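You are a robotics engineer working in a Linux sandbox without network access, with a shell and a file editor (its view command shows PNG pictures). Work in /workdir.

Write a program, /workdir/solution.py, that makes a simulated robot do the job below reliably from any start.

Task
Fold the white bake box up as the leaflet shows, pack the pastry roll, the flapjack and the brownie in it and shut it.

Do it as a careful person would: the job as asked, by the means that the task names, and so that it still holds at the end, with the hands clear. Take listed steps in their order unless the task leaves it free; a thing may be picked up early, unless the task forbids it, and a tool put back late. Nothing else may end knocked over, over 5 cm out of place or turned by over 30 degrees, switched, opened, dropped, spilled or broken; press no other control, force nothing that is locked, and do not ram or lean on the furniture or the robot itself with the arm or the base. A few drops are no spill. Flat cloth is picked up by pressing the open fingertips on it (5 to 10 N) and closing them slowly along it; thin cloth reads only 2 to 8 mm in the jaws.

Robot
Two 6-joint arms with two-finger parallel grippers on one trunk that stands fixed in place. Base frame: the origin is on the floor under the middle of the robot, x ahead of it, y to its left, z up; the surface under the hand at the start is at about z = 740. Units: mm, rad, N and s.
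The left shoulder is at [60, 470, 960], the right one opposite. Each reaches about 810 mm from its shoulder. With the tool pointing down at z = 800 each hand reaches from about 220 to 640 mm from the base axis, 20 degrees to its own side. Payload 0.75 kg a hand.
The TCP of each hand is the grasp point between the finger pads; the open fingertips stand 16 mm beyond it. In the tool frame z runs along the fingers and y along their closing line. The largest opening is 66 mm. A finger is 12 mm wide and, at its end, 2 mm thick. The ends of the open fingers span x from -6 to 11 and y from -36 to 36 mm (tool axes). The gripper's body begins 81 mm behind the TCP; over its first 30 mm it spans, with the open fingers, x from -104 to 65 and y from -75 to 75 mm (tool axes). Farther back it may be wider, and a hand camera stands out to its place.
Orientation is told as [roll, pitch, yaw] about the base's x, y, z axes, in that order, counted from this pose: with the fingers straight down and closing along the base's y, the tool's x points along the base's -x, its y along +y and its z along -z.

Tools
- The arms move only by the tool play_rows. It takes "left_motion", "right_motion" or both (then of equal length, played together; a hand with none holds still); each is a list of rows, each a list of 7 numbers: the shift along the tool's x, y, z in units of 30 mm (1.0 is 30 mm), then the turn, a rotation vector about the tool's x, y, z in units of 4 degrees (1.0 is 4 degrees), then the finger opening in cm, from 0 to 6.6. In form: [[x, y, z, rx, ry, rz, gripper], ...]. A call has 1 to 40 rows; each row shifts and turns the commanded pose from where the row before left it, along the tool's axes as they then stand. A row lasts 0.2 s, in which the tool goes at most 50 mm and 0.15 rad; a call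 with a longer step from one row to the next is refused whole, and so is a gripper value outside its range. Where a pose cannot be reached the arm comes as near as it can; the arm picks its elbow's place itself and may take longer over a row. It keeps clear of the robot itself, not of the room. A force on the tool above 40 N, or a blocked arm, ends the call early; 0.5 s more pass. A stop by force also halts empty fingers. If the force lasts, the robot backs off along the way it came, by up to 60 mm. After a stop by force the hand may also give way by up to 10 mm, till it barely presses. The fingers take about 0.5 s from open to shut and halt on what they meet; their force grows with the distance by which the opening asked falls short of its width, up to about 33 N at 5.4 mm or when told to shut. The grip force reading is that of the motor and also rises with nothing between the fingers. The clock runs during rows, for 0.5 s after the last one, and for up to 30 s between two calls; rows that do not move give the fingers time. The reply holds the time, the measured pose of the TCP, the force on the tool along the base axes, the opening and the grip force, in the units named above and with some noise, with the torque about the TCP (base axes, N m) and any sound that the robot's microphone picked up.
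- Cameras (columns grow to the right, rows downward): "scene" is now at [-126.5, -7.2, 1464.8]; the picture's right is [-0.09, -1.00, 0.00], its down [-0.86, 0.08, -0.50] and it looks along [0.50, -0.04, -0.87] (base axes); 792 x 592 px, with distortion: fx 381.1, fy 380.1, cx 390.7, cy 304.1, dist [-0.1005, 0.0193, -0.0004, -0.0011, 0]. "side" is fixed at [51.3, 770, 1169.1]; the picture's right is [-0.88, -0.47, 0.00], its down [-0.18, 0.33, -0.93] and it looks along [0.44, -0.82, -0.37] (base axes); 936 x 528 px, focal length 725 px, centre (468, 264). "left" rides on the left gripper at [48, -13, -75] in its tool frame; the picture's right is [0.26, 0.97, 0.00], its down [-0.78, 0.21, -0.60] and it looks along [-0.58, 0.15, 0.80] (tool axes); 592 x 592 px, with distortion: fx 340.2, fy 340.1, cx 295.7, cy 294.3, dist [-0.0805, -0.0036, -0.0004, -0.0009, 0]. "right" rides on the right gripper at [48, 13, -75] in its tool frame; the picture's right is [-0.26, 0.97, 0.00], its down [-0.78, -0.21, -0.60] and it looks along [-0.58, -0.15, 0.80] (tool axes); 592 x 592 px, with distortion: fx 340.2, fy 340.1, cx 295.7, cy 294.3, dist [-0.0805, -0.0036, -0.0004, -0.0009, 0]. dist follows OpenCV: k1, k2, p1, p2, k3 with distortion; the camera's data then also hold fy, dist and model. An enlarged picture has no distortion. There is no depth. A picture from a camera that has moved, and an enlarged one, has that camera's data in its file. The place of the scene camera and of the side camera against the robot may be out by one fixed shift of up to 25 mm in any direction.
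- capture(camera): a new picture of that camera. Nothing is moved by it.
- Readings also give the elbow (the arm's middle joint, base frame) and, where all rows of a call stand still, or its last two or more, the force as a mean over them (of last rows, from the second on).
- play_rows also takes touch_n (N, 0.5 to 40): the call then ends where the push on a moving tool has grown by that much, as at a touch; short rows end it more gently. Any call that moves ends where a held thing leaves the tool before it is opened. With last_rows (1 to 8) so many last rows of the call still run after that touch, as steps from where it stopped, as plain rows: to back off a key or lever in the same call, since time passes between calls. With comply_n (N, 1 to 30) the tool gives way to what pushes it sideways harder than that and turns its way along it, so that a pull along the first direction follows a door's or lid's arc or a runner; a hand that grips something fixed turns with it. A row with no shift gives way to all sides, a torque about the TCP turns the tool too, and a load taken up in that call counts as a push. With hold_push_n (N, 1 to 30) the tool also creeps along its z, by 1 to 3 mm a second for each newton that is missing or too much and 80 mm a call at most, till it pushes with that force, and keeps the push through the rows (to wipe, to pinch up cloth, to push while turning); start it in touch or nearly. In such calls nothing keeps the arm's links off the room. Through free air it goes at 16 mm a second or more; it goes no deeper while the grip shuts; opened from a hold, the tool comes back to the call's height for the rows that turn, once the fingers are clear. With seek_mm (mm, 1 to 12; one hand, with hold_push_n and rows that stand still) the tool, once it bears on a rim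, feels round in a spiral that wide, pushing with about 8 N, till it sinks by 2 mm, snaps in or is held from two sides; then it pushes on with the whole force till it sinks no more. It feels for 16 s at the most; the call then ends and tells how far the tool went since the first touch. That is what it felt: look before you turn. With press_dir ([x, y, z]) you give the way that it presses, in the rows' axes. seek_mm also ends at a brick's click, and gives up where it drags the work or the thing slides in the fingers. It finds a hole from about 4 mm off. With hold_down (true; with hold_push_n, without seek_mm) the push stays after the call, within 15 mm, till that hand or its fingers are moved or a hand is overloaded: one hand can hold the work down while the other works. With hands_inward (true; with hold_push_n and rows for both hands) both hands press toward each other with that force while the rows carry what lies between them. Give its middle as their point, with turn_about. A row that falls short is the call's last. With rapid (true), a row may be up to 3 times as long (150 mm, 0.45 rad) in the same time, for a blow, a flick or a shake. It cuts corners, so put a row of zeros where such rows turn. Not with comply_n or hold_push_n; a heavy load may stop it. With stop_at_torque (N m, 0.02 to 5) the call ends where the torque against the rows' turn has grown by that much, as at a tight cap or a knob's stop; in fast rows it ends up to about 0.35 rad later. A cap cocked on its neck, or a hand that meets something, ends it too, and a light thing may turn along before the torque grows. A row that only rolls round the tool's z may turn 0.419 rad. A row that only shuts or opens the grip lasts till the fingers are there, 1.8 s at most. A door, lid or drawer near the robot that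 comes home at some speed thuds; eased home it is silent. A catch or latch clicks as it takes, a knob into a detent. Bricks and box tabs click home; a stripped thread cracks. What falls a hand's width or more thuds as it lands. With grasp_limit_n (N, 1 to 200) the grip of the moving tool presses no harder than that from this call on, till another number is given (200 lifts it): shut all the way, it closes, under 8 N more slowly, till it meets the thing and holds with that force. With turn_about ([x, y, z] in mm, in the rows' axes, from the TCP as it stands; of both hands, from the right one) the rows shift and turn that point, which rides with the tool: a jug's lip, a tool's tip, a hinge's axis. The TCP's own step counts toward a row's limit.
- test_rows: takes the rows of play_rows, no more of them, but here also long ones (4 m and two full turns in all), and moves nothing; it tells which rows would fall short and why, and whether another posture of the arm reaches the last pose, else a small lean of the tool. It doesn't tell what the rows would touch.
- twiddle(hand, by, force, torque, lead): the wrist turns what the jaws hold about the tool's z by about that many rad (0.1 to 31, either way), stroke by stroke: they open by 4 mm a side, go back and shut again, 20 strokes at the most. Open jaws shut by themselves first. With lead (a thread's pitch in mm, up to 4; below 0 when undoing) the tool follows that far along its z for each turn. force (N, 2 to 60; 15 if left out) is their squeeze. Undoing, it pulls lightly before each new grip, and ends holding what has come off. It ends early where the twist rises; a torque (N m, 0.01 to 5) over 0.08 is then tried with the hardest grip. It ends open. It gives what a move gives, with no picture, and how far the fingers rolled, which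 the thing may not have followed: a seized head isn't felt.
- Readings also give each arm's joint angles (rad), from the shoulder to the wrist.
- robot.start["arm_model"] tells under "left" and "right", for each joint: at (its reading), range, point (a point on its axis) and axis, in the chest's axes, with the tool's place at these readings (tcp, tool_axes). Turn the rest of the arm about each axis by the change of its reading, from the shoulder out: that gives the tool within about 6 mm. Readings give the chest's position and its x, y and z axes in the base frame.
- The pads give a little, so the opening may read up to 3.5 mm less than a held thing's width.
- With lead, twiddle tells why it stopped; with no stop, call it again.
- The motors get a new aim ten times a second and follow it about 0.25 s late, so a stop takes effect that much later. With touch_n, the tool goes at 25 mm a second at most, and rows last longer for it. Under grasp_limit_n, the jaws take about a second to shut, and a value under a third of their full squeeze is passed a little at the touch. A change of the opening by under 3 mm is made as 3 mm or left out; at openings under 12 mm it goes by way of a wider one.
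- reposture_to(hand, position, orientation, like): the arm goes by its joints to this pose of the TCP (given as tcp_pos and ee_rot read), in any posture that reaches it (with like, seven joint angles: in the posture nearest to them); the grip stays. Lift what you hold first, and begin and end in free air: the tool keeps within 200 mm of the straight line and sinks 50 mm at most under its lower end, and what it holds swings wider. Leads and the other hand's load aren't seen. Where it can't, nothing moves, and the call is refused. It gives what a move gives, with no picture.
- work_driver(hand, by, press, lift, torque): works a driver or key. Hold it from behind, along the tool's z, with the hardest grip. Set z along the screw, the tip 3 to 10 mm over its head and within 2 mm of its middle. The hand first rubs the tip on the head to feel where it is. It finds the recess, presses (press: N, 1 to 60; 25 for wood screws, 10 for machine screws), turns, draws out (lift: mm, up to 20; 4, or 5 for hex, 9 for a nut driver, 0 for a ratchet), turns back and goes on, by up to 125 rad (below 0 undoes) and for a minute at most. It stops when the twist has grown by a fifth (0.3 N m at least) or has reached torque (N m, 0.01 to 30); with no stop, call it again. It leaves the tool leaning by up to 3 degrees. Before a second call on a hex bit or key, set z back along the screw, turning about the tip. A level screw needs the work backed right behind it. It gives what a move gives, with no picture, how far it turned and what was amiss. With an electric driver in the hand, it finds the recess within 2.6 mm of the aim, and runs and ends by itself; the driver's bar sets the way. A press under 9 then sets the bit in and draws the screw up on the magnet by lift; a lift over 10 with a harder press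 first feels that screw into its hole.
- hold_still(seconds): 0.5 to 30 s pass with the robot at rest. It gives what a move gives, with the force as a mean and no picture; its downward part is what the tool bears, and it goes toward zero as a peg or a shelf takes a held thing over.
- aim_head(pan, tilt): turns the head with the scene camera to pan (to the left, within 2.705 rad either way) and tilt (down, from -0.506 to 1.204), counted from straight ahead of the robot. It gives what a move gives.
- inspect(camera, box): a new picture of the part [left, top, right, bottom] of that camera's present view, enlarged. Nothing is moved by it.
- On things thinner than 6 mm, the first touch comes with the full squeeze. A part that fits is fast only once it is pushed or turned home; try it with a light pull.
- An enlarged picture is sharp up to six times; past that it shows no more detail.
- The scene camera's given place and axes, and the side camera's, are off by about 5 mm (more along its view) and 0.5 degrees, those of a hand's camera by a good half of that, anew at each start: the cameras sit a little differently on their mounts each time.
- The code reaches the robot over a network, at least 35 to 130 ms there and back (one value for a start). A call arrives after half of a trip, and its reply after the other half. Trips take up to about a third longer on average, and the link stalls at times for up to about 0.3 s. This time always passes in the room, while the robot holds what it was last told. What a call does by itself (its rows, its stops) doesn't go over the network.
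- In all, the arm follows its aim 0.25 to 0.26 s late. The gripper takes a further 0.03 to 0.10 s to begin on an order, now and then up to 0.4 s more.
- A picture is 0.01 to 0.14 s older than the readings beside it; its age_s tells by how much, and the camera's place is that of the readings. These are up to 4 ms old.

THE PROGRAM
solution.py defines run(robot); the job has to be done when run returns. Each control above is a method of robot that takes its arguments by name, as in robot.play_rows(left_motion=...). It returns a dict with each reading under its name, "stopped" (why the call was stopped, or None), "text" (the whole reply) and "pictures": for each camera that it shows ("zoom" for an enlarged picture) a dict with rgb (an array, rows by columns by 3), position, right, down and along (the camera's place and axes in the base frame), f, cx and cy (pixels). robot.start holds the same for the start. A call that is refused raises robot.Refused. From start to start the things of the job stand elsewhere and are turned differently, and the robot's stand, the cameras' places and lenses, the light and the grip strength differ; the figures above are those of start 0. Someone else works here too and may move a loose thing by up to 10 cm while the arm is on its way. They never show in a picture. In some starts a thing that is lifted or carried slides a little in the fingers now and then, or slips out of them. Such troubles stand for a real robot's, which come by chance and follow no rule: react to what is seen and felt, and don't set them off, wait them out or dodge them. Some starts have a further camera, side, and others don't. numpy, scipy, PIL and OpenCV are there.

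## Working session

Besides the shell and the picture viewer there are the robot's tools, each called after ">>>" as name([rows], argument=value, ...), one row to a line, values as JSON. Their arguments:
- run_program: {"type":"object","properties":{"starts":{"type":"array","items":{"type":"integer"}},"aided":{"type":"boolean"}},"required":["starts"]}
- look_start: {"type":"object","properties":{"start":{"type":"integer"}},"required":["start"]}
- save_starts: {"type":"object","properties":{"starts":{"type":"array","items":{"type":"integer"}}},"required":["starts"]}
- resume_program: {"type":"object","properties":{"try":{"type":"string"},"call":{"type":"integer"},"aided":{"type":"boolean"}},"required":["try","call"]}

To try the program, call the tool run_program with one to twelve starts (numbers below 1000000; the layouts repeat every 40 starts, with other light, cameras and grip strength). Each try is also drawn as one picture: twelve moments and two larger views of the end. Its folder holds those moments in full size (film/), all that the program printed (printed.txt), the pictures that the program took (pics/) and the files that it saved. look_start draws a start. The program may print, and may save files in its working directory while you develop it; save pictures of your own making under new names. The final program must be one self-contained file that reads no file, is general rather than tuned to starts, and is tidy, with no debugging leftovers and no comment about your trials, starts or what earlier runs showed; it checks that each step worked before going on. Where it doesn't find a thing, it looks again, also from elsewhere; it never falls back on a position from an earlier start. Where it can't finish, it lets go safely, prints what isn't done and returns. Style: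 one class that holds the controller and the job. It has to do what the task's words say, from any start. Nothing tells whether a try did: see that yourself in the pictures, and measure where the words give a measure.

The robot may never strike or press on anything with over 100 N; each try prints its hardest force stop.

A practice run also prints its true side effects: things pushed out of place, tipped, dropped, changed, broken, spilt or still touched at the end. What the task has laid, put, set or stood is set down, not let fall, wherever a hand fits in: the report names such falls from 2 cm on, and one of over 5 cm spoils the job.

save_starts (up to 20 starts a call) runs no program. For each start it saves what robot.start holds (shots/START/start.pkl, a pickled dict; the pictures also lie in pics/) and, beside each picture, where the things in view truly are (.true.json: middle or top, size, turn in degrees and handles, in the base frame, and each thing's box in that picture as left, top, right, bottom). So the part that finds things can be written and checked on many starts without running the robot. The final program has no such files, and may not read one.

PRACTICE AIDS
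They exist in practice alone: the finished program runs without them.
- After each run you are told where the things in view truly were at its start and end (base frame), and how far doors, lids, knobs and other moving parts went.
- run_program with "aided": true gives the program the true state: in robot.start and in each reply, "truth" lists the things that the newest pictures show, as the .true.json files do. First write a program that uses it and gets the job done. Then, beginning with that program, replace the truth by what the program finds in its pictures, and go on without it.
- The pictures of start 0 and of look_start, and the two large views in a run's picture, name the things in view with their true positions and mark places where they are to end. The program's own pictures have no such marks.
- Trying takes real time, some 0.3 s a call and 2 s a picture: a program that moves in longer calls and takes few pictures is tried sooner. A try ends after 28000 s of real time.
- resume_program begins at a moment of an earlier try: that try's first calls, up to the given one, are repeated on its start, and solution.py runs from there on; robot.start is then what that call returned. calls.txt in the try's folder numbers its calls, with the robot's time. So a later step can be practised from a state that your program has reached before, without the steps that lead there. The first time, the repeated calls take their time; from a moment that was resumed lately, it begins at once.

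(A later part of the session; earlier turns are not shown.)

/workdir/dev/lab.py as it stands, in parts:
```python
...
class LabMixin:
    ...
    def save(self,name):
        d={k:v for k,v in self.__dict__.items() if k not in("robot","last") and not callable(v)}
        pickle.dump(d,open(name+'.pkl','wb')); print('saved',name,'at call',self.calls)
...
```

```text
truly, at the start (base frame, mm): white bake box middle [396.0, -249.0, 741.0], turned 175.0 degrees; pastry roll middle [395.0, 188.0, 758.0], turned -10.0 degrees; white bake box inside top [396.0, -250.0, 743.0], turned 175.0 degrees; flapjack middle [377.0, 115.0, 755.0], turned -19.0 degrees; brownie middle [358.0, 39.0, 756.0], turned -6.0 degrees; white bake box front wall middle [404.0, -149.0, 741.0], turned to -0.0 degrees (shut 90.0, open 0.0); white bake box right side middle [279.0, -239.0, 741.0], turned to 0.0 degrees (shut 90.0, open 0.0); white bake box wall top middle [406.0, -120.0, 741.0], turned to -0.0 degrees (shut 90.0, open 0.0); white bake box right front ear middle [288.0, -140.0, 741.0], turned to -0.0 degrees (shut 90.0, open 0.0); white bake box inner wall middle [409.0, -92.0, 741.0], turned to -0.0 degrees (shut 90.0, open 0.0); white bake box back wall middle [388.0, -348.0, 741.0], turned to -0.0 degrees (shut 90.0, open 0.0); white bake box left side middle [513.0, -258.0, 741.0], turned to 0.0 degrees (shut 90.0, open 0.0); white bake box right back ear middle [271.0, -338.0, 741.0], turned to 0.0 degrees (shut 90.0, open 0.0); white bake box left front ear middle [521.0, -158.0, 741.0], turned to -0.0 degrees (shut 90.0, open 0.0); baking sheet middle [377.0, 115.0, 744.0], turned -14.0 degrees; white bake box left back ear middle [505.0, -357.0, 741.0], turned to 0.0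 degrees (shut 90.0, open 0.0)
truly, at the end (base frame, mm): white bake box middle [370.0, -135.0, 741.0], turned -162.0 degrees; pastry roll middle [314.0, -156.0, 757.0], turned -65.0 degrees; white bake box inside top [371.0, -137.0, 743.0], turned -162.0 degrees; flapjack middle [426.0, -125.0, 754.0], turned -76.0 degrees; brownie middle [375.0, -148.0, 755.0], turned 18.0 degrees; orange t-shirt middle [534.0, 404.0, 775.0], its own corners (two of the hem, then the upper outer ends) [[594.0, 428.0, 741.0], [543.0, 381.0, 741.0], [428.0, 415.0, 741.0], [510.0, 443.0, 741.0]], the middle of its top edge [518.0, 425.0, 817.0], 17% lying open; white bake box right back ear middle [332.0, -222.0, 767.0], turned to 89.4 degrees (shut 90.0, open 0.0); white bake box back wall middle [394.0, -207.0, 767.0], turned to 87.5 degrees (shut 90.0, open 0.0); white bake box right lid wing middle [288.0, -166.0, 773.0], turned to 88.4 degrees (shut 90.0, open 0.0); white bake box right side middle [283.0, -163.0, 767.0], turned to 89.3 degrees (shut 90.0, open 0.0); white bake box left back ear middle [453.0, -183.0, 767.0], turned to 89.4 degrees (shut 90.0, open 0.0)
truly, parts that move: white bake box front wall turns from 90 (shut) to 0 (open) degrees: -0 at the start, -1.8 to 94.5 on the way, 89.4 at the end; white bake box right side turns from 90 (shut) to 0 (open) degrees: 0 at the start, 0 to 140.2 on the way, 89.3 at the end; white bake box wall top turns from 90 (shut) to 0 (open) degrees: -0 at the start, -0.4 to 97.7 on the way, 88.7 at the end; white bake box right front ear turns from 90 (shut) to 0 (open) degrees: -0 at the start, -8.3 to 142.5 on the way, 89.6 at the end; white bake box inner wall turns from 90 (shut) to 0 (open) degrees: -0 at the start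, -0 to 108.8 on the way, 90.5 at the end; white bake box back wall turns from 90 (shut) to 0 (open) degrees: -0 at the start, -0.5 to 90.5 on the way, 87.5 at the end; white bake box left side turns from 90 (shut) to 0 (open) degrees: 0 at the start, 0 to 141 on the way, 89.3 at the end; white bake box right back ear turns from 90 (shut) to 0 (open) degrees: 0 at the start, -8.5 to 153 on the way, 89.4 at the end
done: find the flat box
done: measure the right arm
done: draw the box near
done: fold up the nearer side
done: turn the box square
done: measure both arms
done: fold up the other side
done: fold in the right ears
done: fold in the left ears
done: raise the front wall
done: lock the front wall
done: fold the right wing
done: fold the left wing
done: fold the flap
done: raise the back wall
done: pack the pastry roll
done: pack the flapjack
done: pack the brownie
done: shut the lid

start 153: the program ran to its end; ended at 2113 s after 914 calls; force stops 0; side effects: none; picture: runs/098_start153/film.png
truly, at the start (base frame, mm): white bake box middle [392.0, -229.0, 741.0], turned -167.0 degrees; pastry roll middle [468.0, 188.0, 758.0], turned -24.0 degrees; white bake box inside top [393.0, -230.0, 743.0], turned -167.0 degrees; flapjack middle [433.0, 122.0, 755.0], turned -33.0 degrees; brownie middle [396.0, 53.0, 756.0], turned -20.0 degrees; baking sheet middle [433.0, 122.0, 744.0], turned -28.0 degrees; white bake box back wall middle [415.0, -326.0, 741.0], turned to -0.0 degrees (shut 90.0, open 0.0); white bake box inner wall middle [356.0, -76.0, 741.0], turned to -0.0 degrees (shut 90.0, open 0.0); white bake box right side middle [278.0, -256.0, 741.0], turned to 0.0 degrees (shut 90.0, open 0.0); white bake box right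 back ear middle [301.0, -352.0, 741.0], turned to 0.0 degrees (shut 90.0, open 0.0); white bake box wall top middle [363.0, -103.0, 741.0], turned to -0.0 degrees (shut 90.0, open 0.0); white bake box left side middle [506.0, -202.0, 741.0], turned to 0.0 degrees (shut 90.0, open 0.0); white bake box front wall middle [369.0, -131.0, 741.0], turned to -0.0 degrees (shut 90.0, open 0.0); white bake box left back ear middle [529.0, -298.0, 741.0], turned to 0.0 degrees (shut 90.0, open 0.0); white bake box lid middle [437.0, -418.0, 741.0], turned to 0.0 degrees (shut 90.0, open 0.0); white bake box right front ear middle [255.0, -158.0, 741.0], turned to -0.0 degrees (shut 90.0, open 0.0)
truly, at the end (base frame, mm): white bake box middle [358.0, -135.0, 741.0], turned -162.0 degrees; pastry roll middle [304.0, -157.0, 757.0], turned -66.0 degrees; white bake box inside top [358.0, -137.0, 743.0], turned -162.0 degrees; flapjack middle [414.0, -123.0, 754.0], turned -76.0 degrees; brownie middle [361.0, -144.0, 755.0], turned 18.0 degrees; orange t-shirt middle [534.0, 454.0, 775.0], its own corners (two of the hem, then the upper outer ends) [[594.0, 478.0, 741.0], [543.0, 431.0, 741.0], [428.0, 465.0, 741.0], [510.0, 493.0, 741.0]], the middle of its top edge [518.0, 475.0, 817.0], 17% lying open; white bake box right back ear middle [319.0, -222.0, 767.0], turned to 89.4 degrees (shut 90.0, open 0.0); white bake box back wall middle [381.0, -207.0, 767.0], turned to 87.5 degrees (shut 90.0, open 0.0); lens cloth middle [487.0, -876.0, 756.0], its own corners [[459.0, -802.0, 741.0], [467.0, -883.0, 741.0], [551.0, -992.0, 741.0], [429.0, -902.0, 741.0]], 24% lying open; white bake box right lid wing middle [277.0, -166.0, 774.0], turned to 92.1 degrees (shut 90.0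, open 0.0); white bake box right side middle [270.0, -164.0, 767.0], turned to 89.2 degrees (shut 90.0, open 0.0); white bake box left back ear middle [440.0, -183.0, 767.0], turned to 89.4 degrees (shut 90.0, open 0.0)
truly, parts that move: white bake box back wall turns from 90 (shut) to 0 (open) degrees: -0 at the start, -1 to 90.5 on the way, 87.5 at the end; white bake box inner wall turns from 90 (shut) to 0 (open) degrees: -0 at the start, -0 to 108.5 on the way, 89.8 at the end; white bake box right side turns from 90 (shut) to 0 (open) degrees: 0 at the start, 0 to 140.2 on the way, 89.2 at the end; white bake box right back ear turns from 90 (shut) to 0 (open) degrees: 0 at the start, -8.5 to 152.6 on the way, 89.4 at the end; white bake box wall top turns from 90 (shut) to 0 (open) degrees: -0 at the start, -0.4 to 91.1 on the way, 89.4 at the end; white bake box left side turns from 90 (shut) to 0 (open) degrees: 0 at the start, 0 to 137 on the way, 89.2 at the end; white bake box front wall turns from 90 (shut) to 0 (open) degrees: -0 at the start, -0.8 to 96.2 on the way, 89.4 at the end; white bake box left back ear turns from 90 (shut) to 0 (open) degrees: 0 at the start, -3.4 to 152.5 on the way, 89.4 at the end
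done: find the flat box
done: measure the right arm
done: draw the box near
done: fold up the nearer side
done: turn the box square
done: measure both arms
done: fold up the other side
done: fold in the right ears
done: fold in the left ears
done: raise the front wall
done: lock the front wall
done: fold the right wing
done: fold the left wing
done: fold the flap
done: raise the back wall
done: pack the pastry roll
done: pack the flapjack
done: pack the brownie
done: shut the lid

start 154: the program ran to its end; ended at 2295 s after 985 calls; force stops 0; side effects: none; picture: runs/098_start154/film.png
truly, at the start (base frame, mm): white bake box middle [436.0, -118.0, 741.0], turned -166.0 degrees; pastry roll middle [610.0, 177.0, 758.0], turned -86.0 degrees; white bake box inside top [436.0, -119.0, 743.0], turned -166.0 degrees; flapjack middle [535.0, 177.0, 755.0], turned -95.0 degrees; brownie middle [457.0, 177.0, 756.0], turned -82.0 degrees; white bake box right side middle [322.0, -145.0, 741.0], turned to 0.0 degrees (shut 90.0, open 0.0); white bake box right front ear middle [298.0, -48.0, 741.0], turned to -0.0 degrees (shut 90.0, open 0.0); white bake box right back ear middle [346.0, -242.0, 741.0], turned to 0.0 degrees (shut 90.0, open 0.0); white bake box front wall middle [412.0, -21.0, 741.0], turned to -0.0 degrees (shut 90.0, open 0.0); baking sheet middle [535.0, 177.0, 744.0], turned -90.0 degrees; white bake box back wall middle [460.0, -214.0, 741.0], turned to -0.0 degrees (shut 90.0, open 0.0); white bake box inner wall middle [398.0, 35.0, 741.0], turned to -0.0 degrees (shut 90.0, open 0.0); white bake box wall top middle [405.0, 7.0, 741.0], turned to -0.0 degrees (shut 90.0, open 0.0); white bake box right lid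 wing middle [380.0, -335.0, 741.0], turned to 0.0 degrees (shut 90.0, open 0.0); white bake box left side middle [549.0, -90.0, 741.0], turned to 0.0 degrees (shut 90.0, open 0.0); white bake box lid middle [482.0, -306.0, 741.0], turned to 0.0 degrees (shut 90.0, open 0.0)
truly, at the end (base frame, mm): white bake box middle [365.0, -137.0, 741.0], turned -163.0 degrees; pastry roll middle [311.0, -157.0, 757.0], turned -71.0 degrees; white bake box inside top [365.0, -138.0, 743.0], turned -163.0 degrees; flapjack middle [420.0, -124.0, 754.0], turned -72.0 degrees; brownie middle [369.0, -148.0, 755.0], turned -73.0 degrees; orange t-shirt middle [584.0, 504.0, 775.0], its own corners (two of the hem, then the upper outer ends) [[644.0, 528.0, 741.0], [593.0, 481.0, 741.0], [478.0, 515.0, 741.0], [560.0, 543.0, 741.0]], the middle of its top edge [568.0, 525.0, 817.0], 17% lying open; white bake box right back ear middle [326.0, -223.0, 767.0], turned to 89.4 degrees (shut 90.0, open 0.0); lens cloth middle [537.0, -826.0, 756.0], its own corners [[509.0, -752.0, 741.0], [517.0, -833.0, 741.0], [601.0, -942.0, 741.0], [479.0, -852.0, 741.0]], 24% lying open; white bake box back wall middle [387.0, -208.0, 767.0], turned to 87.5 degrees (shut 90.0, open 0.0); white bake box right lid wing middle [283.0, -167.0, 773.0], turned to 89.6 degrees (shut 90.0, open 0.0); baking sheet middle [535.0, 177.0, 744.0], turned -90.0 degrees; white bake box right side middle [277.0, -164.0, 767.0], turned to 89.2 degrees (shut 90.0, open 0.0); white bake box left back ear middle [446.0, -185.0, 767.0], turned to 89.4 degrees (shut 90.0, open 0.0)
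truly, parts that move: white bake box right side turns from 90 (shut) to 0 (open) degrees: 0 at the start, 0 to 140.8 on the way, 89.2 at the end; white bake box right front ear turns from 90 (shut) to 0 (open) degrees: -0 at the start, -9.5 to 141.3 on the way, 89.6 at the end; white bake box right back ear turns from 90 (shut) to 0 (open) degrees: 0 at the start, -9.7 to 153.1 on the way, 89.4 at the end; white bake box front wall turns from 90 (shut) to 0 (open) degrees: -0 at the start, -2.3 to 93.7 on the way, 89.4 at the end; white bake box back wall turns from 90 (shut) to 0 (open) degrees: -0 at the start, -0.5 to 90.5 on the way, 87.5 at the end; white bake box inner wall turns from 90 (shut) to 0 (open) degrees: -0 at the start, -1.2 to 109.1 on the way, 89 at the end; white bake box wall top turns from 90 (shut) to 0 (open) degrees: -0 at the start, -0.4 to 97.7 on the way, 90.2 at the end; white bake box right lid wing turns from 90 (shut) to 0 (open) degrees: 0 at the start, 0 to 153.2 on the way, 89.6 at the end
done: find the flat box
done: measure the right arm
done: draw the box near
done: fold up the nearer side
done: turn the box square
done: measure both arms
done: fold up the other side
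done: fold in the right ears
done: fold in the left ears
done: raise the front wall
done: lock the front wall
done: fold the right wing
done: fold the left wing
done: fold the flap
done: raise the back wall
done: pack the pastry roll
done: pack the flapjack
done: pack the brownie
done: shut the lid

start 155: the program ran to its end; ended at 2284 s after 1011 calls; force stops 1, the hardest at 40 N; side effects: none; picture: runs/098_start155/film.png
truly, at the start (base frame, mm): white bake box middle [464.0, -83.0, 741.0], turned 173.0 degrees; pastry roll middle [578.0, 320.0, 758.0], turned -25.0 degrees; white bake box inside top [464.0, -85.0, 743.0], turned 173.0 degrees; flapjack middle [542.0, 254.0, 755.0], turned -34.0 degrees; brownie middle [504.0, 186.0, 756.0], turned -21.0 degrees; white bake box right side middle [348.0, -69.0, 741.0], turned to 0.0 degrees (shut 90.0, open 0.0); white bake box right front ear middle [360.0, 30.0, 741.0], turned to -0.0 degrees (shut 90.0, open 0.0); white bake box right back ear middle [336.0, -168.0, 741.0], turned to 0.0 degrees (shut 90.0, open 0.0); white bake box front wall middle [476.0, 16.0, 741.0], turned to -0.0 degrees (shut 90.0, open 0.0); white bake box back wall middle [452.0, -182.0, 741.0], turned to -0.0 degrees (shut 90.0, open 0.0); white bake box wall top middle [480.0, 45.0, 741.0], turned to -0.0 degrees (shut 90.0, open 0.0); white bake box inner wall middle [483.0, 73.0, 741.0], turned to -0.0 degrees (shut 90.0, open 0.0); white bake box right lid wing middle [335.0, -266.0, 741.0], turned to 0.0 degrees (shut 90.0, open 0.0); baking sheet middle [542.0, 254.0, 744.0], turned -29.0 degrees; white bake box lid middle [441.0, -276.0, 741.0], turned to 0.0 degrees (shut 90.0, open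 0.0); white bake box left side middle [581.0, -97.0, 741.0], turned to 0.0 degrees (shut 90.0, open 0.0)
truly, at the end (base frame, mm): white bake box middle [362.0, -135.0, 741.0], turned -162.0 degrees; pastry roll middle [307.0, -154.0, 757.0], turned -70.0 degrees; white bake box inside top [362.0, -137.0, 743.0], turned -162.0 degrees; flapjack middle [417.0, -124.0, 754.0], turned -73.0 degrees; brownie middle [369.0, -150.0, 755.0], turned -72.0 degrees; orange t-shirt middle [584.0, 554.0, 775.0], its own corners (two of the hem, then the upper outer ends) [[644.0, 578.0, 741.0], [593.0, 531.0, 741.0], [478.0, 565.0, 741.0], [560.0, 593.0, 741.0]], the middle of its top edge [568.0, 575.0, 817.0], 17% lying open; lens cloth middle [537.0, -776.0, 756.0], its own corners [[509.0, -702.0, 741.0], [517.0, -783.0, 741.0], [601.0, -892.0, 741.0], [479.0, -802.0, 741.0]], 24% lying open; white bake box right back ear middle [323.0, -222.0, 767.0], turned to 89.4 degrees (shut 90.0, open 0.0); baking sheet middle [542.0, 254.0, 744.0], turned -29.0 degrees; white bake box back wall middle [385.0, -207.0, 767.0], turned to 87.5 degrees (shut 90.0, open 0.0); white bake box right lid wing middle [281.0, -166.0, 773.0], turned to 92.5 degrees (shut 90.0, open 0.0); white bake box right side middle [274.0, -164.0, 767.0], turned to 89.2 degrees (shut 90.0, open 0.0); white bake box left back ear middle [444.0, -183.0, 767.0], turned to 89.4 degrees (shut 90.0, open 0.0)
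truly, parts that move: white bake box right side turns from 90 (shut) to 0 (open) degrees: 0 at the start, 0 to 140.6 on the way, 89.2 at the end; white bake box right front ear turns from 90 (shut) to 0 (open) degrees: -0 at the start, -9.1 to 140.8 on the way, 89.6 at the end; white bake box right back ear turns from 90 (shut) to 0 (open) degrees: 0 at the start, -9.3 to 153 on the way, 89.4 at the end; white bake box front wall turns from 90 (shut) to 0 (open) degrees: -0 at the start, -1.9 to 93.7 on the way, 89.4 at the end; white bake box back wall turns from 90 (shut) to 0 (open) degrees: -0 at the start, -1 to 90.5 on the way, 87.5 at the end; white bake box wall top turns from 90 (shut) to 0 (open) degrees: -0 at the start, -0.4 to 89.8 on the way, 86.9 at the end; white bake box inner wall turns from 90 (shut) to 0 (open) degrees: -0 at the start, -1.3 to 110.9 on the way, 92.3 at the end; white bake box right lid wing turns from 90 (shut) to 0 (open) degrees: 0 at the start, 0 to 157.2 on the way, 92.5 at the end
done: find the flat box
done: measure the right arm
done: draw the box near
done: fold up the nearer side
done: turn the box square
done: measure both arms
done: fold up the other side
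done: fold in the right ears
done: fold in the left ears
done: raise the front wall
pressing no harder, as stopped in row 1 (right hand): the force on the tool passed its limit at 40 N (the readings are from after the stop); the commanded pose is now the measured one
done: lock the front wall
done: fold the right wing
done: fold the left wing
done: fold the flap
done: raise the back wall
done: pack the pastry roll
done: pack the flapjack
done: pack the brownie
done: shut the lid

start 156: the program ran to its end; ended at 2119 s after 893 calls; force stops 0; side effects: none; picture: runs/098_start156/film.png
truly, at the start (base frame, mm): white bake box middle [405.0, -119.0, 741.0], turned 165.0 degrees; pastry roll middle [439.0, 145.0, 758.0], turned 167.0 degrees; white bake box inside top [405.0, -121.0, 743.0], turned 165.0 degrees; flapjack middle [460.0, 217.0, 755.0], turned 158.0 degrees; brownie middle [483.0, 291.0, 756.0], turned 171.0 degrees; white bake box right side middle [292.0, -89.0, 741.0], turned to 0.0 degrees (shut 90.0, open 0.0); white bake box right front ear middle [317.0, 7.0, 741.0], turned to -0.0 degrees (shut 90.0, open 0.0); white bake box front wall middle [430.0, -23.0, 741.0], turned to -0.0 degrees (shut 90.0, open 0.0); white bake box right back ear middle [266.0, -185.0, 741.0], turned to 0.0 degrees (shut 90.0, open 0.0); white bake box wall top middle [438.0, 5.0, 741.0], turned to -0.0 degrees (shut 90.0, open 0.0); white bake box back wall middle [379.0, -216.0, 741.0], turned to -0.0 degrees (shut 90.0, open 0.0); white bake box inner wall middle [445.0, 33.0, 741.0], turned to -0.0 degrees (shut 90.0, open 0.0); white bake box left side middle [518.0, -149.0, 741.0], turned to 0.0 degrees (shut 90.0, open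 0.0); white bake box left front ear middle [544.0, -52.0, 741.0], turned to -0.0 degrees (shut 90.0, open 0.0); white bake box right lid wing middle [252.0, -283.0, 741.0], turned to 0.0 degrees (shut 90.0, open 0.0); white bake box left back ear middle [493.0, -245.0, 741.0], turned to 0.0 degrees (shut 90.0, open 0.0)
truly, at the end (base frame, mm): white bake box middle [364.0, -139.0, 741.0], turned -162.0 degrees; pastry roll middle [312.0, -162.0, 757.0], turned 113.0 degrees; white bake box inside top [364.0, -141.0, 743.0], turned -162.0 degrees; flapjack middle [419.0, -126.0, 754.0], turned 104.0 degrees; brownie middle [370.0, -152.0, 755.0], turned 109.0 degrees; orange t-shirt middle [534.0, 554.0, 775.0], its own corners (two of the hem, then the upper outer ends) [[593.0, 579.0, 741.0], [543.0, 531.0, 741.0], [428.0, 565.0, 741.0], [509.0, 593.0, 741.0]], the middle of its top edge [518.0, 575.0, 817.0], 17% lying open; lens cloth middle [487.0, -776.0, 756.0], its own corners [[459.0, -701.0, 741.0], [468.0, -782.0, 741.0], [552.0, -892.0, 741.0], [429.0, -802.0, 741.0]], 24% lying open; baking sheet middle [460.0, 217.0, 744.0], turned 163.0 degrees; white bake box right back ear middle [326.0, -226.0, 767.0], turned to 89.4 degrees (shut 90.0, open 0.0); white bake box back wall middle [388.0, -210.0, 767.0], turned to 87.5 degrees (shut 90.0, open 0.0); white bake box right lid wing middle [283.0, -170.0, 774.0], turned to 91.2 degrees (shut 90.0, open 0.0); white bake box right side middle [277.0, -168.0, 767.0], turned to 89.2 degrees (shut 90.0, open 0.0); white bake box left back ear middle [446.0, -186.0, 767.0], turned to 89.4 degrees (shut 90.0, open 0.0)
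truly, parts that move: white bake box right side turns from 90 (shut) to 0 (open) degrees: 0 at the start, 0 to 140.9 on the way, 89.2 at the end; white bake box right front ear turns from 90 (shut) to 0 (open) degrees: -0 at the start, -9.7 to 141.7 on the way, 89.6 at the end; white bake box front wall turns from 90 (shut) to 0 (open) degrees: -0 at the start, -1 to 95.3 on the way, 89.4 at the end; white bake box right back ear turns from 90 (shut) to 0 (open) degrees: 0 at the start, -9.9 to 152 on the way, 89.4 at the end; white bake box wall top turns from 90 (shut) to 0 (open) degrees: -0 at the start, -0.4 to 91.7 on the way, 88.2 at the end; white bake box back wall turns from 90 (shut) to 0 (open) degrees: -0 at the start, -0.9 to 90.5 on the way, 87.5 at the end; white bake box inner wall turns from 90 (shut) to 0 (open) degrees: -0 at the start, -0 to 109.7 on the way, 91 at the end; white bake box left side turns from 90 (shut) to 0 (open) degrees: 0 at the start, 0 to 136.5 on the way, 89.2 at the end
done: find the flat box
done: measure the right arm
done: draw the box near
done: fold up the nearer side
done: turn the box square
done: measure both arms
done: fold up the other side
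done: fold in the right ears
done: fold in the left ears
done: raise the front wall
done: lock the front wall
done: fold the right wing
done: fold the left wing
done: fold the flap
done: raise the back wall
done: pack the pastry roll
done: pack the flapjack
done: pack the brownie
done: shut the lid

start 157: the program ran to its end; ended at 1396 s after 624 calls; force stops 2, the hardest at 40 N; side effects: none; picture: runs/098_start157/film.png
truly, at the start (base frame, mm): white bake box middle [444.0, -159.0, 741.0], turned -170.0 degrees; pastry roll middle [432.0, 235.0, 758.0], turned 124.0 degrees; white bake box inside top [444.0, -160.0, 743.0], turned -170.0 degrees; flapjack middle [497.0, 272.0, 755.0], turned 115.0 degrees; brownie middle [565.0, 311.0, 756.0], turned 128.0 degrees; baking sheet middle [497.0, 272.0, 744.0], turned 120.0 degrees; white bake box right front ear middle [311.0, -81.0, 741.0], turned to -0.0 degrees (shut 90.0, open 0.0); white bake box inner wall middle [416.0, -4.0, 741.0], turned to -0.0 degrees (shut 90.0, open 0.0); white bake box right side middle [329.0, -179.0, 741.0], turned to 0.0 degrees (shut 90.0, open 0.0); white bake box front wall middle [426.0, -60.0, 741.0], turned to -0.0 degrees (shut 90.0, open 0.0); white bake box wall top middle [421.0, -32.0, 741.0], turned to -0.0 degrees (shut 90.0, open 0.0); white bake box left front ear middle [542.0, -39.0, 741.0], turned to -0.0 degrees (shut 90.0, open 0.0); white bake box right back ear middle [346.0, -277.0, 741.0], turned to 0.0 degrees (shut 90.0, open 0.0); orange t-shirt middle [584.0, 554.0, 775.0], its own corners (two of the hem, then the upper outer ends) [[644.0, 578.0, 741.0], [593.0, 531.0, 741.0], [478.0, 565.0, 741.0], [560.0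, 593.0, 741.0]], the middle of its top edge [568.0, 575.0, 817.0], 17% lying open; white bake box back wall middle [462.0, -257.0, 741.0], turned to -0.0 degrees (shut 90.0, open 0.0); white bake box left side middle [559.0, -138.0, 741.0], turned to 0.0 degrees (shut 90.0, open 0.0)
truly, at the end (base frame, mm): white bake box middle [426.0, -137.0, 742.0], turned -178.0 degrees; pastry roll middle [432.0, 235.0, 758.0], turned 124.0 degrees; white bake box inside top [426.0, -138.0, 743.0], turned -178.0 degrees; flapjack middle [497.0, 272.0, 755.0], turned 115.0 degrees; brownie middle [565.0, 311.0, 756.0], turned 128.0 degrees; white bake box lid flap middle [439.0, -421.0, 742.0], turned to 0.3 degrees (shut 90.0, open 0.0); white bake box right lid wing middle [347.0, -338.0, 761.0], turned to 88.1 degrees (shut 90.0, open 0.0); orange t-shirt middle [584.0, 554.0, 775.0], its own corners (two of the hem, then the upper outer ends) [[644.0, 578.0, 741.0], [593.0, 531.0, 741.0], [478.0, 565.0, 741.0], [560.0, 593.0, 741.0]], the middle of its top edge [568.0, 575.0, 817.0], 17% lying open; white bake box lid middle [435.0, -331.0, 741.0], turned to 0.4 degrees (shut 90.0, open 0.0); baking sheet middle [497.0, 272.0, 744.0], turned 120.0 degrees; lens cloth middle [537.0, -776.0, 756.0], its own corners [[509.0, -702.0, 741.0], [517.0, -783.0, 741.0], [601.0, -892.0, 741.0], [479.0, -802.0, 741.0]], 24% lying open; white bake box left lid wing middle [541.0, -329.0, 742.0], turned to 0.8 degrees (shut 90.0, open 0.0); white bake box right back ear middle [366.0, -210.0, 768.0], turned to 89.6 degrees (shut 90.0, open 0.0); white bake box back wall middle [431.0, -236.0, 742.0], turned to -0.5 degrees (shut 90.0, open 0.0); white bake box left back ear middle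 [493.0, -205.0, 768.0], turned to 89.5 degrees (shut 90.0, open 0.0)
truly, parts that move: white bake box right front ear turns from 90 (shut) to 0 (open) degrees: -0 at the start, -8.4 to 143.7 on the way, 89.6 at the end; white bake box inner wall turns from 90 (shut) to 0 (open) degrees: -0 at the start, -0 to 109 on the way, 88.8 at the end; white bake box right side turns from 90 (shut) to 0 (open) degrees: 0 at the start, 0 to 140.3 on the way, 89.2 at the end; white bake box front wall turns from 90 (shut) to 0 (open) degrees: -0 at the start, -2 to 94.7 on the way, 89.4 at the end; white bake box wall top turns from 90 (shut) to 0 (open) degrees: -0 at the start, -0.4 to 90.6 on the way, 90.4 at the end; white bake box left front ear turns from 90 (shut) to 0 (open) degrees: -0 at the start, -6.9 to 138.9 on the way, 89.6 at the end; white bake box right back ear turns from 90 (shut) to 0 (open) degrees: 0 at the start, -8.7 to 152.1 on the way, 89.6 at the end; white bake box back wall turns from 90 (shut) to 0 (open) degrees: -0 at the start, -0.8 to 3.2 on the way, -0.5 at the end
done: find the flat box
done: measure the right arm
done: draw the box near
done: fold up the nearer side
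done: turn the box square
done: measure both arms
done: fold up the other side
done: fold in the right ears
done: fold in the left ears
done: raise the front wall
done: lock the front wall
trying again, as stopped in row 6 (right hand): the force on the tool passed its limit at 40 N (the readings are from after the stop); the commanded pose is now the measured one
stopped, as stopped in row 2 (right hand): the force on the tool passed its limit at 40 N (the readings are from after the stop); the commanded pose is now the measured one; not done: fold the right wing, fold the left wing, fold the flap, raise the back wall, pack the pastry roll, pack the flapjack, pack the brownie, shut the lid

start 158: the program ran to its end; ended at 2200 s after 945 calls; force stops 0; side effects: none; picture: runs/098_start158/film.png
truly, at the start (base frame, mm): white bake box middle [389.0, -33.0, 741.0], turned 162.0 degrees; pastry roll middle [381.0, 373.0, 758.0], turned 51.0 degrees; white bake box inside top [388.0, -35.0, 743.0], turned 162.0 degrees; flapjack middle [436.0, 322.0, 755.0], turned 42.0 degrees; brownie middle [493.0, 269.0, 756.0], turned 55.0 degrees; white bake box right side middle [277.0, 3.0, 741.0], turned to 0.0 degrees (shut 90.0, open 0.0); white bake box right back ear middle [247.0, -92.0, 741.0], turned to 0.0 degrees (shut 90.0, open 0.0); white bake box right front ear middle [308.0, 98.0, 741.0], turned to -0.0 degrees (shut 90.0, open 0.0); baking sheet middle [436.0, 322.0, 744.0], turned 47.0 degrees; white bake box back wall middle [358.0, -128.0, 741.0], turned to -0.0 degrees (shut 90.0, open 0.0); white bake box front wall middle [419.0, 62.0, 741.0], turned to -0.0 degrees (shut 90.0, open 0.0); white bake box wall top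 middle [428.0, 89.0, 741.0], turned to -0.0 degrees (shut 90.0, open 0.0); white bake box right lid wing middle [227.0, -188.0, 741.0], turned to 0.0 degrees (shut 90.0, open 0.0); white bake box inner wall middle [437.0, 116.0, 741.0], turned to -0.0 degrees (shut 90.0, open 0.0); white bake box lid middle [329.0, -218.0, 741.0], turned to 0.0 degrees (shut 90.0, open 0.0); white bake box left side middle [500.0, -69.0, 741.0], turned to 0.0 degrees (shut 90.0, open 0.0)
truly, at the end (base frame, mm): white bake box middle [365.0, -137.0, 741.0], turned -162.0 degrees; pastry roll middle [311.0, -161.0, 757.0], turned -64.0 degrees; white bake box inside top [365.0, -139.0, 743.0], turned -162.0 degrees; flapjack middle [421.0, -124.0, 754.0], turned -78.0 degrees; brownie middle [371.0, -148.0, 755.0], turned 18.0 degrees; orange t-shirt middle [534.0, 604.0, 775.0], its own corners (two of the hem, then the upper outer ends) [[594.0, 628.0, 741.0], [543.0, 581.0, 741.0], [428.0, 615.0, 741.0], [510.0, 643.0, 741.0]], the middle of its top edge [518.0, 625.0, 817.0], 17% lying open; baking sheet middle [436.0, 322.0, 744.0], turned 47.0 degrees; lens cloth middle [487.0, -726.0, 756.0], its own corners [[459.0, -652.0, 741.0], [467.0, -733.0, 741.0], [551.0, -842.0, 741.0], [429.0, -752.0, 741.0]], 24% lying open; white bake box right back ear middle [326.0, -224.0, 767.0], turned to 89.4 degrees (shut 90.0, open 0.0); white bake box back wall middle [388.0, -209.0, 767.0], turned to 87.5 degrees (shut 90.0, open 0.0); white bake box right lid wing middle [283.0, -167.0, 773.0], turned to 90.9 degrees (shut 90.0, open 0.0); white bake box right side middle [277.0, -165.0, 767.0], turned to 89.3 degrees (shut 90.0, open 0.0); white bake box left back ear middle [447.0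, -185.0, 767.0], turned to 89.4 degrees (shut 90.0, open 0.0)
truly, parts that move: white bake box right side turns from 90 (shut) to 0 (open) degrees: 0 at the start, 0 to 138.6 on the way, 89.3 at the end; white bake box right back ear turns from 90 (shut) to 0 (open) degrees: 0 at the start, -5.8 to 152.1 on the way, 89.4 at the end; white bake box right front ear turns from 90 (shut) to 0 (open) degrees: -0 at the start, -5.7 to 144.4 on the way, 89.6 at the end; white bake box back wall turns from 90 (shut) to 0 (open) degrees: -0 at the start, -0.7 to 90.5 on the way, 87.5 at the end; white bake box front wall turns from 90 (shut) to 0 (open) degrees: -0 at the start, -2 to 99.5 on the way, 89.4 at the end; white bake box wall top turns from 90 (shut) to 0 (open) degrees: -0 at the start, -0.5 to 98 on the way, 89.3 at the end; white bake box right lid wing turns from 90 (shut) to 0 (open) degrees: 0 at the start, 0 to 157.7 on the way, 90.9 at the end; white bake box inner wall turns from 90 (shut) to 0 (open) degrees: -0 at the start, -0 to 108.5 on the way, 89.9 at the end
done: find the flat box
done: measure the right arm
done: draw the box near
done: fold up the nearer side
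done: turn the box square
done: measure both arms
done: fold up the other side
done: fold in the right ears
done: fold in the left ears
done: raise the front wall
done: lock the front wall
done: fold the right wing
done: fold the left wing
done: fold the flap
done: raise the back wall
done: pack the pastry roll
done: pack the flapjack
done: pack the brownie
done: shut the lid
```

```bash
cd /workdir; ls runs/098_start157; tail -n 45 runs/098_start157/calls.txt | cut -c1-330; ls runs/098_start157/pics | tail -n 12
```

```text
calls.txt
film
film.png
pics
printed.txt
solution.py
580 1318.4 s play_rows
581 1320.0 s play_rows
582 1320.9 s play_rows
583 1321.0 s inspect
584 1321.2 s capture
585 1324.2 s play_rows
586 1326.0 s play_rows
587 1327.5 s hold_still
588 1328.7 s play_rows
589 1330.4 s play_rows
590 1332.8 s play_rows
591 1341.4 s hold_still
592 1344.3 s play_rows
593 1345.5 s play_rows
594 1346.9 s play_rows
595 1348.4 s play_rows
596 1348.6 s inspect
597 1348.8 s capture
598 1352.4 s play_rows
599 1353.4 s play_rows
600 1354.4 s play_rows
601 1355.3 s play_rows
602 1356.9 s play_rows
603 1357.9 s play_rows
604 1358.8 s play_rows
605 1360.3 s play_rows
606 1361.8 s play_rows
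607 1370.3 s hold_still
608 1372.0 s play_rows
609 1372.8 s reposture_to
610 1373.6 s reposture_to
611 1374.4 s reposture_to
612 1375.3 s play_rows
613 1376.1 s reposture_to
614 1376.9 s play_rows
615 1377.7 s reposture_to
616 1378.5 s reposture_to
617 1379.2 s reposture_to
618 1380.2 s play_rows
619 1381.0 s reposture_to
620 1382.0 s play_rows
621 1383.3 s play_rows
622 1390.9 s play_rows
623 1394.7 s play_rows
624 1395.5 s reposture_to
621_zoom.json
621_zoom.png
622_right.json
622_right.png
638_zoom.json
638_zoom.png
639_right.json
639_right.png
651_zoom.json
651_zoom.png
652_right.json
652_right.png
```

View /workdir/runs/098_start157/film.png

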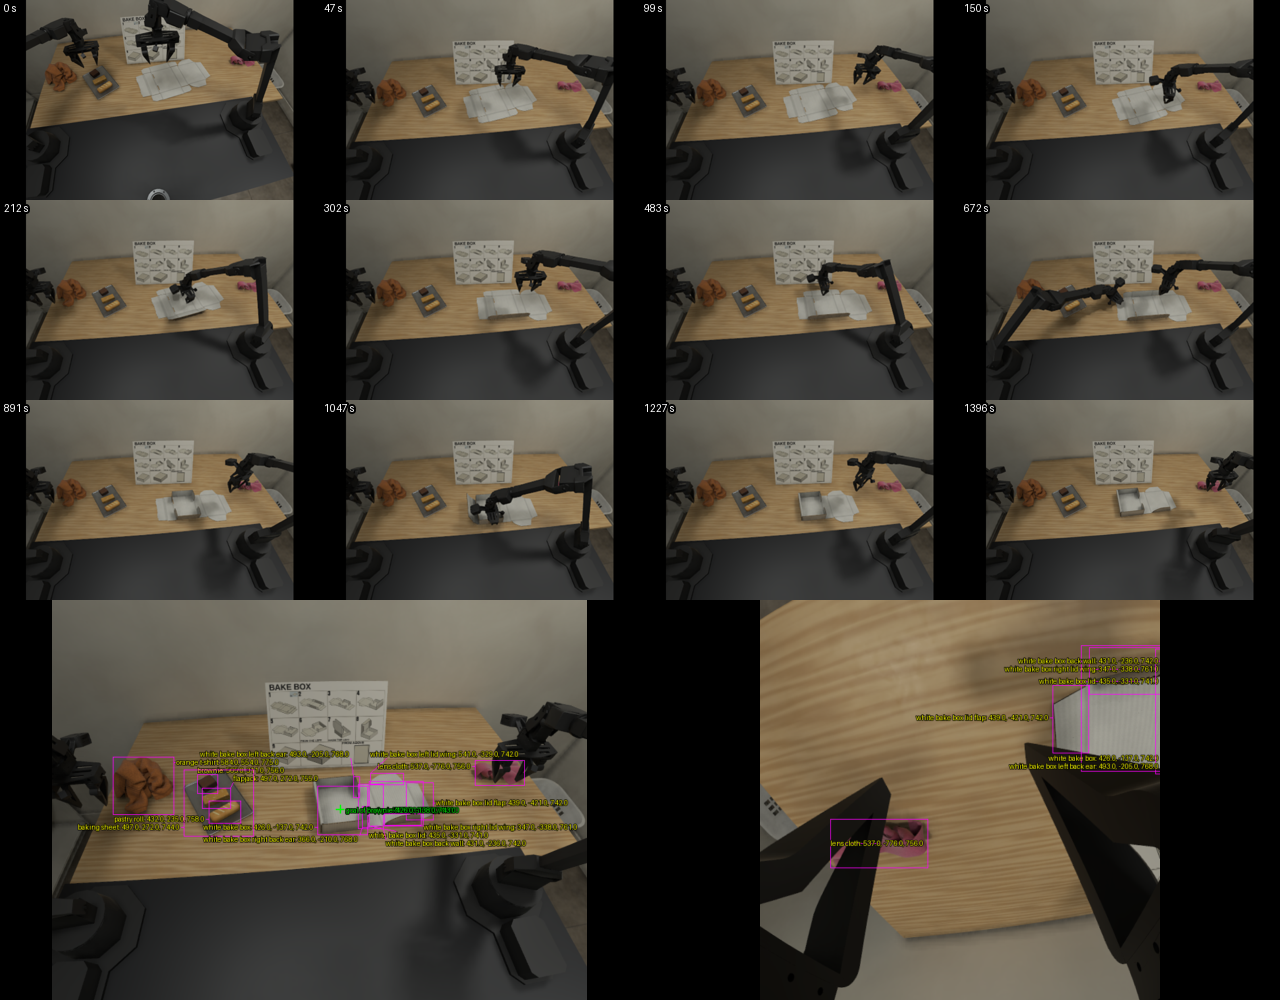

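```bash
cd /workdir; cat dev/wrap.py | head -150; grep -n "reposture" runs/098_start149/calls.txt | awk '{print $1,$2}' | tr '\n' ';'; echo; grep -n "reposture" runs/098_start155/calls.txt | awk '{print $1,$2}' | tr '\n' ';'
```

```text
"""Development wrapper: logs estimates against the truth, saves marks to resume from."""
import sys, pickle, time, traceback, os
sys.path.insert(0,'/workdir/dev')
from final import *
import final
np.set_printoptions(precision=0,suppress=True,linewidth=200)
TRUE={'front':'front wall','top':'wall top','inner':'inner wall','back':'back wall','lid':'lid','flap':'lid flap','left wing':'left lid wing','right wing':'right lid wing'}
ABBR={n:''.join(w[0] for w in n.split()).upper() if ' ' in n else n[:2] for n in HINGES}
def fmt(v): return ','.join(f'{x:.0f}' for x in v)
class Lab(BakeBoxJob):
    first=0; until=99; cheat=0
    def __init__(self,robot):
        super().__init__(robot); self.calls=0; self.known={}; self.shown={}; self.step=0; self.file=open('log.txt','w'); self.looks=[]; self.depth=[]; self.pending=[]
    def note(self,s): print(f'[{self.calls}] {s}',file=self.file,flush=True)
    def call(self,name,**a):
        self.calls+=1
        try: r=super().call(name,**a)
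        except self.robot.Refused as e: self.note(f'REFUSED {name} {str(e)[:200]}'); raise
        if 'truth' in r: self.known={t['name']:t for t in r['truth']}
        for l in r.get('text','').split('\n'):
            if re.search('heard|short|reach',l): self.note('  <> '+l[:200])
        h='left' if 'left_motion' in a or a.get('hand')=='left' else 'right'
        if name in('play_rows','reposture_to'):
            with open('trace.txt','a') as f: print(self.calls,name[:4],h[0],len(a.get(h+'_motion',())),'q',np.round(self.read_joints(h),3).tolist(),'sent-q',np.round((self.sent[h]-self.read_joints(h))*1000).astype(int).tolist(),'F',fmt(self.last[h+'_contact_force']),'T',self.last[h+'_wrist_torque'],file=f)
        if r.get('stopped'): self.note('  STOP '+str(r['stopped'])[:200])
        return r
    def tang(self,n):
        t=self.known.get('white bake box '+TRUE.get(n,n)); return np.nan if t is None else t['now']
    def true_box(self):
        T={t['name']:t for t in self.last.get('truth',[])}
        if 'white bake box' not in T: return None
        b=T['white bake box']; A=[(0,0)]; B=[b['centre'][:2]]
        for k,v in {'right side':(-91.5,0),'left side':(91.5,0),'front wall':(0,74),'back wall':(0,-74)}.items():
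            if 'white bake box '+k in T: A.append(v); B.append(T['white bake box '+k]['pivot'][:2])
        A=np.array(A,float);B=np.array(B,float); a=A-A.mean(0); bb=B-B.mean(0)
        yaw=np.degrees(np.arctan2((a[:,0]*bb[:,1]-a[:,1]*bb[:,0]).sum(),(a*bb).sum())) if len(A)>1 else b['yaw']-180
        return np.array([*(B.mean(0)-rz(yaw)[:2,:2]@A.mean(0)),yaw+wrap(b['yaw']-yaw,180)/2])
    def say(self,tag,*hands,every=False):
        s=tag+':'; b=self.true_box()
        if b is not None:
            d=self.box-b; s+=f" box {fmt(b)} err {d[0]:.0f},{d[1]:.0f},{wrap(d[2]):.1f}"+(f" TILT{self.known['white bake box']['tilt']}" if self.known['white bake box']['tilt'] else '')
        else: s+=f' est {fmt(self.box)}'
        for n in HINGES:
            t,e,k=self.tang(n),self.angle[n],(n if hands else n+'*')
            if np.isnan(t):
                if not hands and abs(e-self.shown.get(k,0))>1.5: s+=f' {ABBR[n]}({e:.0f})'; self.shown[k]=e
            elif abs(t-self.shown.get(k,0))>1.5 or (not hands and abs(t-e)>4) or (every and abs(t)>1):
                s+=f" {ABBR[n]}{t:.0f}"+(f"({e:.0f})" if not hands and abs(t-e)>1.5 else ''); self.shown[n]=self.shown[k]=t
        for h in hands:
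            s+=f" | {h[0]} {fmt(self.local(self.aim(h)))} lag {fmt(self.lag(h)@rz(self.box[2]))} w{self.opening(h):.0f} g{self.last[h+'_finger_force']:.0f}"
        self.note(s)
    def play(self,hand,steps,**o):
        try: super().play(hand,steps,**o)
        finally:
            f=sys._getframe(1); names=[]
            while f and len(names)<4: names.append(f.f_code.co_name); f=f.f_back
            if 'settle' not in names: self.say('    ~'+'<'.join([n for n in names if n not in('move','inner','play','logged','act','<lambda>','insist','lock_front')][:2]),hand)
    fine=()
    def move(self,hand,*points,**o):
        if len(points)>2 and sys._getframe(1).f_code.co_name in self.fine:
            for p in points: super().move(hand,p,**o)
        else: super().move(hand,*points,**o)
    def view(self,camera,*a):
        v=super().view(camera,*a)
        self.pending.append(({k:x for k,x in v[0].items() if k not in('white','clear','smooth','rgb')},v[1],cv2.imencode('.png',v[0]['rgb'])[1])); self.pending=self.pending[-3:]
        return v
    def fit(self,views,state,slack):
        r=super().fit(views,state,slack); self.shares=getattr(self,'shares',[])+[r[2]]; return r
    def look(self,*hinges,hand=None):
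        self.pending=[]; self.shares=[]; before=self.state(); doubt=dict(self.doubt)
        ok=super().look(*hinges,hand=hand)
        self.say(f"  look{'' if ok else ' FAILED'} {' '.join(ABBR[h] for h in hinges)} {(hand or '')[:1]} {'/'.join(f'{s:.2f}'[1:] if s<.995 else '1' for s in self.shares)}")
        b=self.true_box()
        pickle.dump(dict(views=self.pending,before=before,doubt=doubt,hinges=hinges,hand=hand,after=self.state(),ok=ok,true=np.r_[self.box if b is None else b,[self.tang(n) for n in HINGES]]),open(f'look{self.calls}.pkl','wb'))
        if self.cheat and b is not None:
            wrong=[n for n in HINGES if abs(self.tang(n)-self.angle[n])>self.cheat]
            for n in wrong: self.expect(n,self.tang(n),2.)
            e=self.box-b-getattr(self,'gauge',np.array([-8,2.5,-0.2])); e[2]=wrap(e[2])
            if not ok or np.abs(e*[1,1,2]).max()>self.cheat: self.box=self.box-e; wrong.append('base')
            if wrong: self.note('  CHEAT '+' '.join(ABBR.get(n,n) for n in wrong))
            return True
        return ok
    def colour_view(self,camera,*zoom):
        v=super().colour_view(camera,*zoom)
        pickle.dump(dict(view=self.pending[-1],tints=self.tints[camera],truth={n:self.known.get(n) for n in BAKES},state=self.state(),bakes=self.bakes),open(f'colour{self.calls}.pkl','wb'))
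        return v
    def find_bakes(self,wanted):
        try: super().find_bakes(wanted)
        finally:
            s='  bakes'
            for n,p in self.bakes.items():
                s+=f' {n[:2]} {fmt(self.local(placed(ZERO,p))[:2])},{wrap(p[2]-self.box[2]-90,180):.0f}'; t=self.known.get(n)
                if t: s+=f" (err {fmt(p[:2]-t['centre'][:2])},{wrap(p[2]-t['yaw'],90 if n=='brownie' else 180):.0f}"+(f" tilt {t['tilt']}" if t['tilt']>3 else '')+')'
            self.note(s); b=self.true_box()
            if b is not None:
                T={t['name']:t for t in self.last.get('truth',[])}
                self.note('  truly '+' '.join(f"{n[:2]} {fmt((np.array(T[n]['centre'][:2])-b[:2])@rz(b[2])[:2,:2])},{wrap(T[n]['yaw']-b[2]-90,180):.0f}" for n in BAKES if n in T))
    def adjust(self,matches,fingers):
        super().adjust(matches,fingers)
        self.note('  calib '+' '.join(f"{m['pic']['camera'][0]}{len(m['points'])}" for m in matches)+' fingers '+str([len(f['points']) for f in fingers.values()]))
        for h in fingers: self.note(f"   {h} off {np.round(np.degrees(self.offset[h]),1).tolist()} cam {np.round(self.cam_error[h][:3],1).tolist()}")
        if self.true_box() is not None: self.gauge=self.box-self.true_box(); self.gauge[2]=wrap(self.gauge[2])
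        self.say(f"   scene {fmt(self.cam_error['scene'][:3])}")
    def mark(self):
        d={k:v for k,v in self.__dict__.items() if k not in('robot','file','troubles','pending','first','until','cheat','fine')}
        d['last']={k:v for k,v in self.last.items() if k!='pictures'}
        d['scene']=self.scene and {k:v for k,v in self.scene.items() if k not in('white','clear','smooth','tints','unhidden')}
        if d['scene']: d['scene']['rgb']=np.zeros(self.scene['rgb'].shape[:2]+(0,),np.uint8)
        pickle.dump(d,open(f'mark{self.calls}.pkl','wb'))
    def restore(self,run,call):
        import glob
        self.__dict__.update(pickle.load(open(glob.glob(f'/workdir/runs/{run}*/mark{call}.pkl')[0],'rb'))); self.first=self.step
        if self.__dict__.pop('fresh',0):
            self.last=self.robot.start
            for h in HANDS: self.resync(h)
    def insist(self,done,act,tries=4,measure=None):
        def logged():
            self.mark(); self.note(f'* try ({getattr(act,"__qualname__","").replace("BakeBoxJob.","").split(".")[0]})')
            try: act()
            except self.troubles as e: self.note(f'TROUBLE {e}'); raise
        return super().insist(done,logged,tries,measure)
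    def steps(self):
        def logged(k,name,f):
            def g():
                self.step=k; self.mark(); self.note(f"=== {k} {name} t={self.last['time']:.0f}"); f(); self.say('= end',every=True); self.step=k+1; self.mark()
            return name,g
        return [logged(k,*s) for k,s in enumerate(super().steps()) if self.first<=k<=self.until]
def go(robot,resume=None,until=99,cls=Lab,cheat=0,fine=()):
    j=cls(robot)
    if isinstance(resume,list):
        import glob
        def miss(r):
            m=pickle.load(open(glob.glob(f'/workdir/runs/{r[0]}*/mark{r[1]}.pkl')[0],'rb'))['last']
            return abs(m['time']-robot.start['time'])+np.abs(np.array(m['right_tcp_pos'])-robot.start['right_tcp_pos']).sum()
        resume=min(resume,key=miss)
    if resume: j.restore(*resume)
    j.until=until; j.cheat=cheat; j.fine=fine
    final.print=lambda s:None if s.startswith('done') else print(f'[{j.calls}]',s)
    try: j.work()
    except Exception: traceback.print_exc(file=sys.stdout)
    print('ended at step',j.step,'call',j.calls,'time',j.last['time'])
1:1 0.8;4:4 14.2;5:5 15.0;8:8 28.9;43:43 106.8;55:55 140.7;119:119 259.4;156:156 335.9;191:191 436.7;287:287 612.9;326:326 733.7;364:364 846.0;408:408 960.2;412:412 972.9;425:425 1008.3;473:473 1118.0;476:476 1133.7;491:491 1162.3;492:492 1163.1;505:505 1192.9;540:540 1251.4;541:541 1252.2;625:625 1405.7;673:673 1516.0;742:742 1638.9;784:784 1714.6;785:785 1715.4;786:786 1716.2;788:788 1718.0;793:793 1732.8;879:879 1903.6;901:901 1988.0;904:904 2001.7;929:929 2069.3;955:955 2135.8;994:994 2242.1;1035:1035 2341.6;1039:1039 2354.1;1057:1057 2409.8;
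1:1 0.8;4:4 10.2;5:5 10.9;9:9 29.2;39:39 107.4;55:55 149.2;70:70 184.2;136:136 300.1;169:169 370.8;199:199 464.6;294:294 636.4;333:333 755.7;369:369 865.6;430:430 999.9;434:434 1012.5;447:447 1048.2;480:480 1112.7;481:481 1113.5;489:489 1139.8;492:492 1155.3;519:519 1211.7;554:554 1269.2;555:555 1269.9;589:589 1336.2;667:667 1496.5;717:717 1586.7;769:769 1679.6;770:770 1680.4;805:805 1748.3;829:829 1833.8;832:832 1847.5;860:860 1916.5;873:873 1943.2;902:902 2011.6;943:943 2114.8;986:986 2214.0;990:990 2226.7;1010:1010 2283.5;
```

```bash
cd /workdir; python - <<'E'
from PIL import Image
a=[Image.open(f'runs/098_start157/pics/{n}.png') for n in ('638_zoom','639_right','651_zoom','652_right')]
m=Image.new('RGB',(1400,1184))
for i,x in enumerate(a): m.paste(x,((i%2)*800,(i//2)*592))
m.save('pics/m157.png')
E
```

```text
(no output)
```

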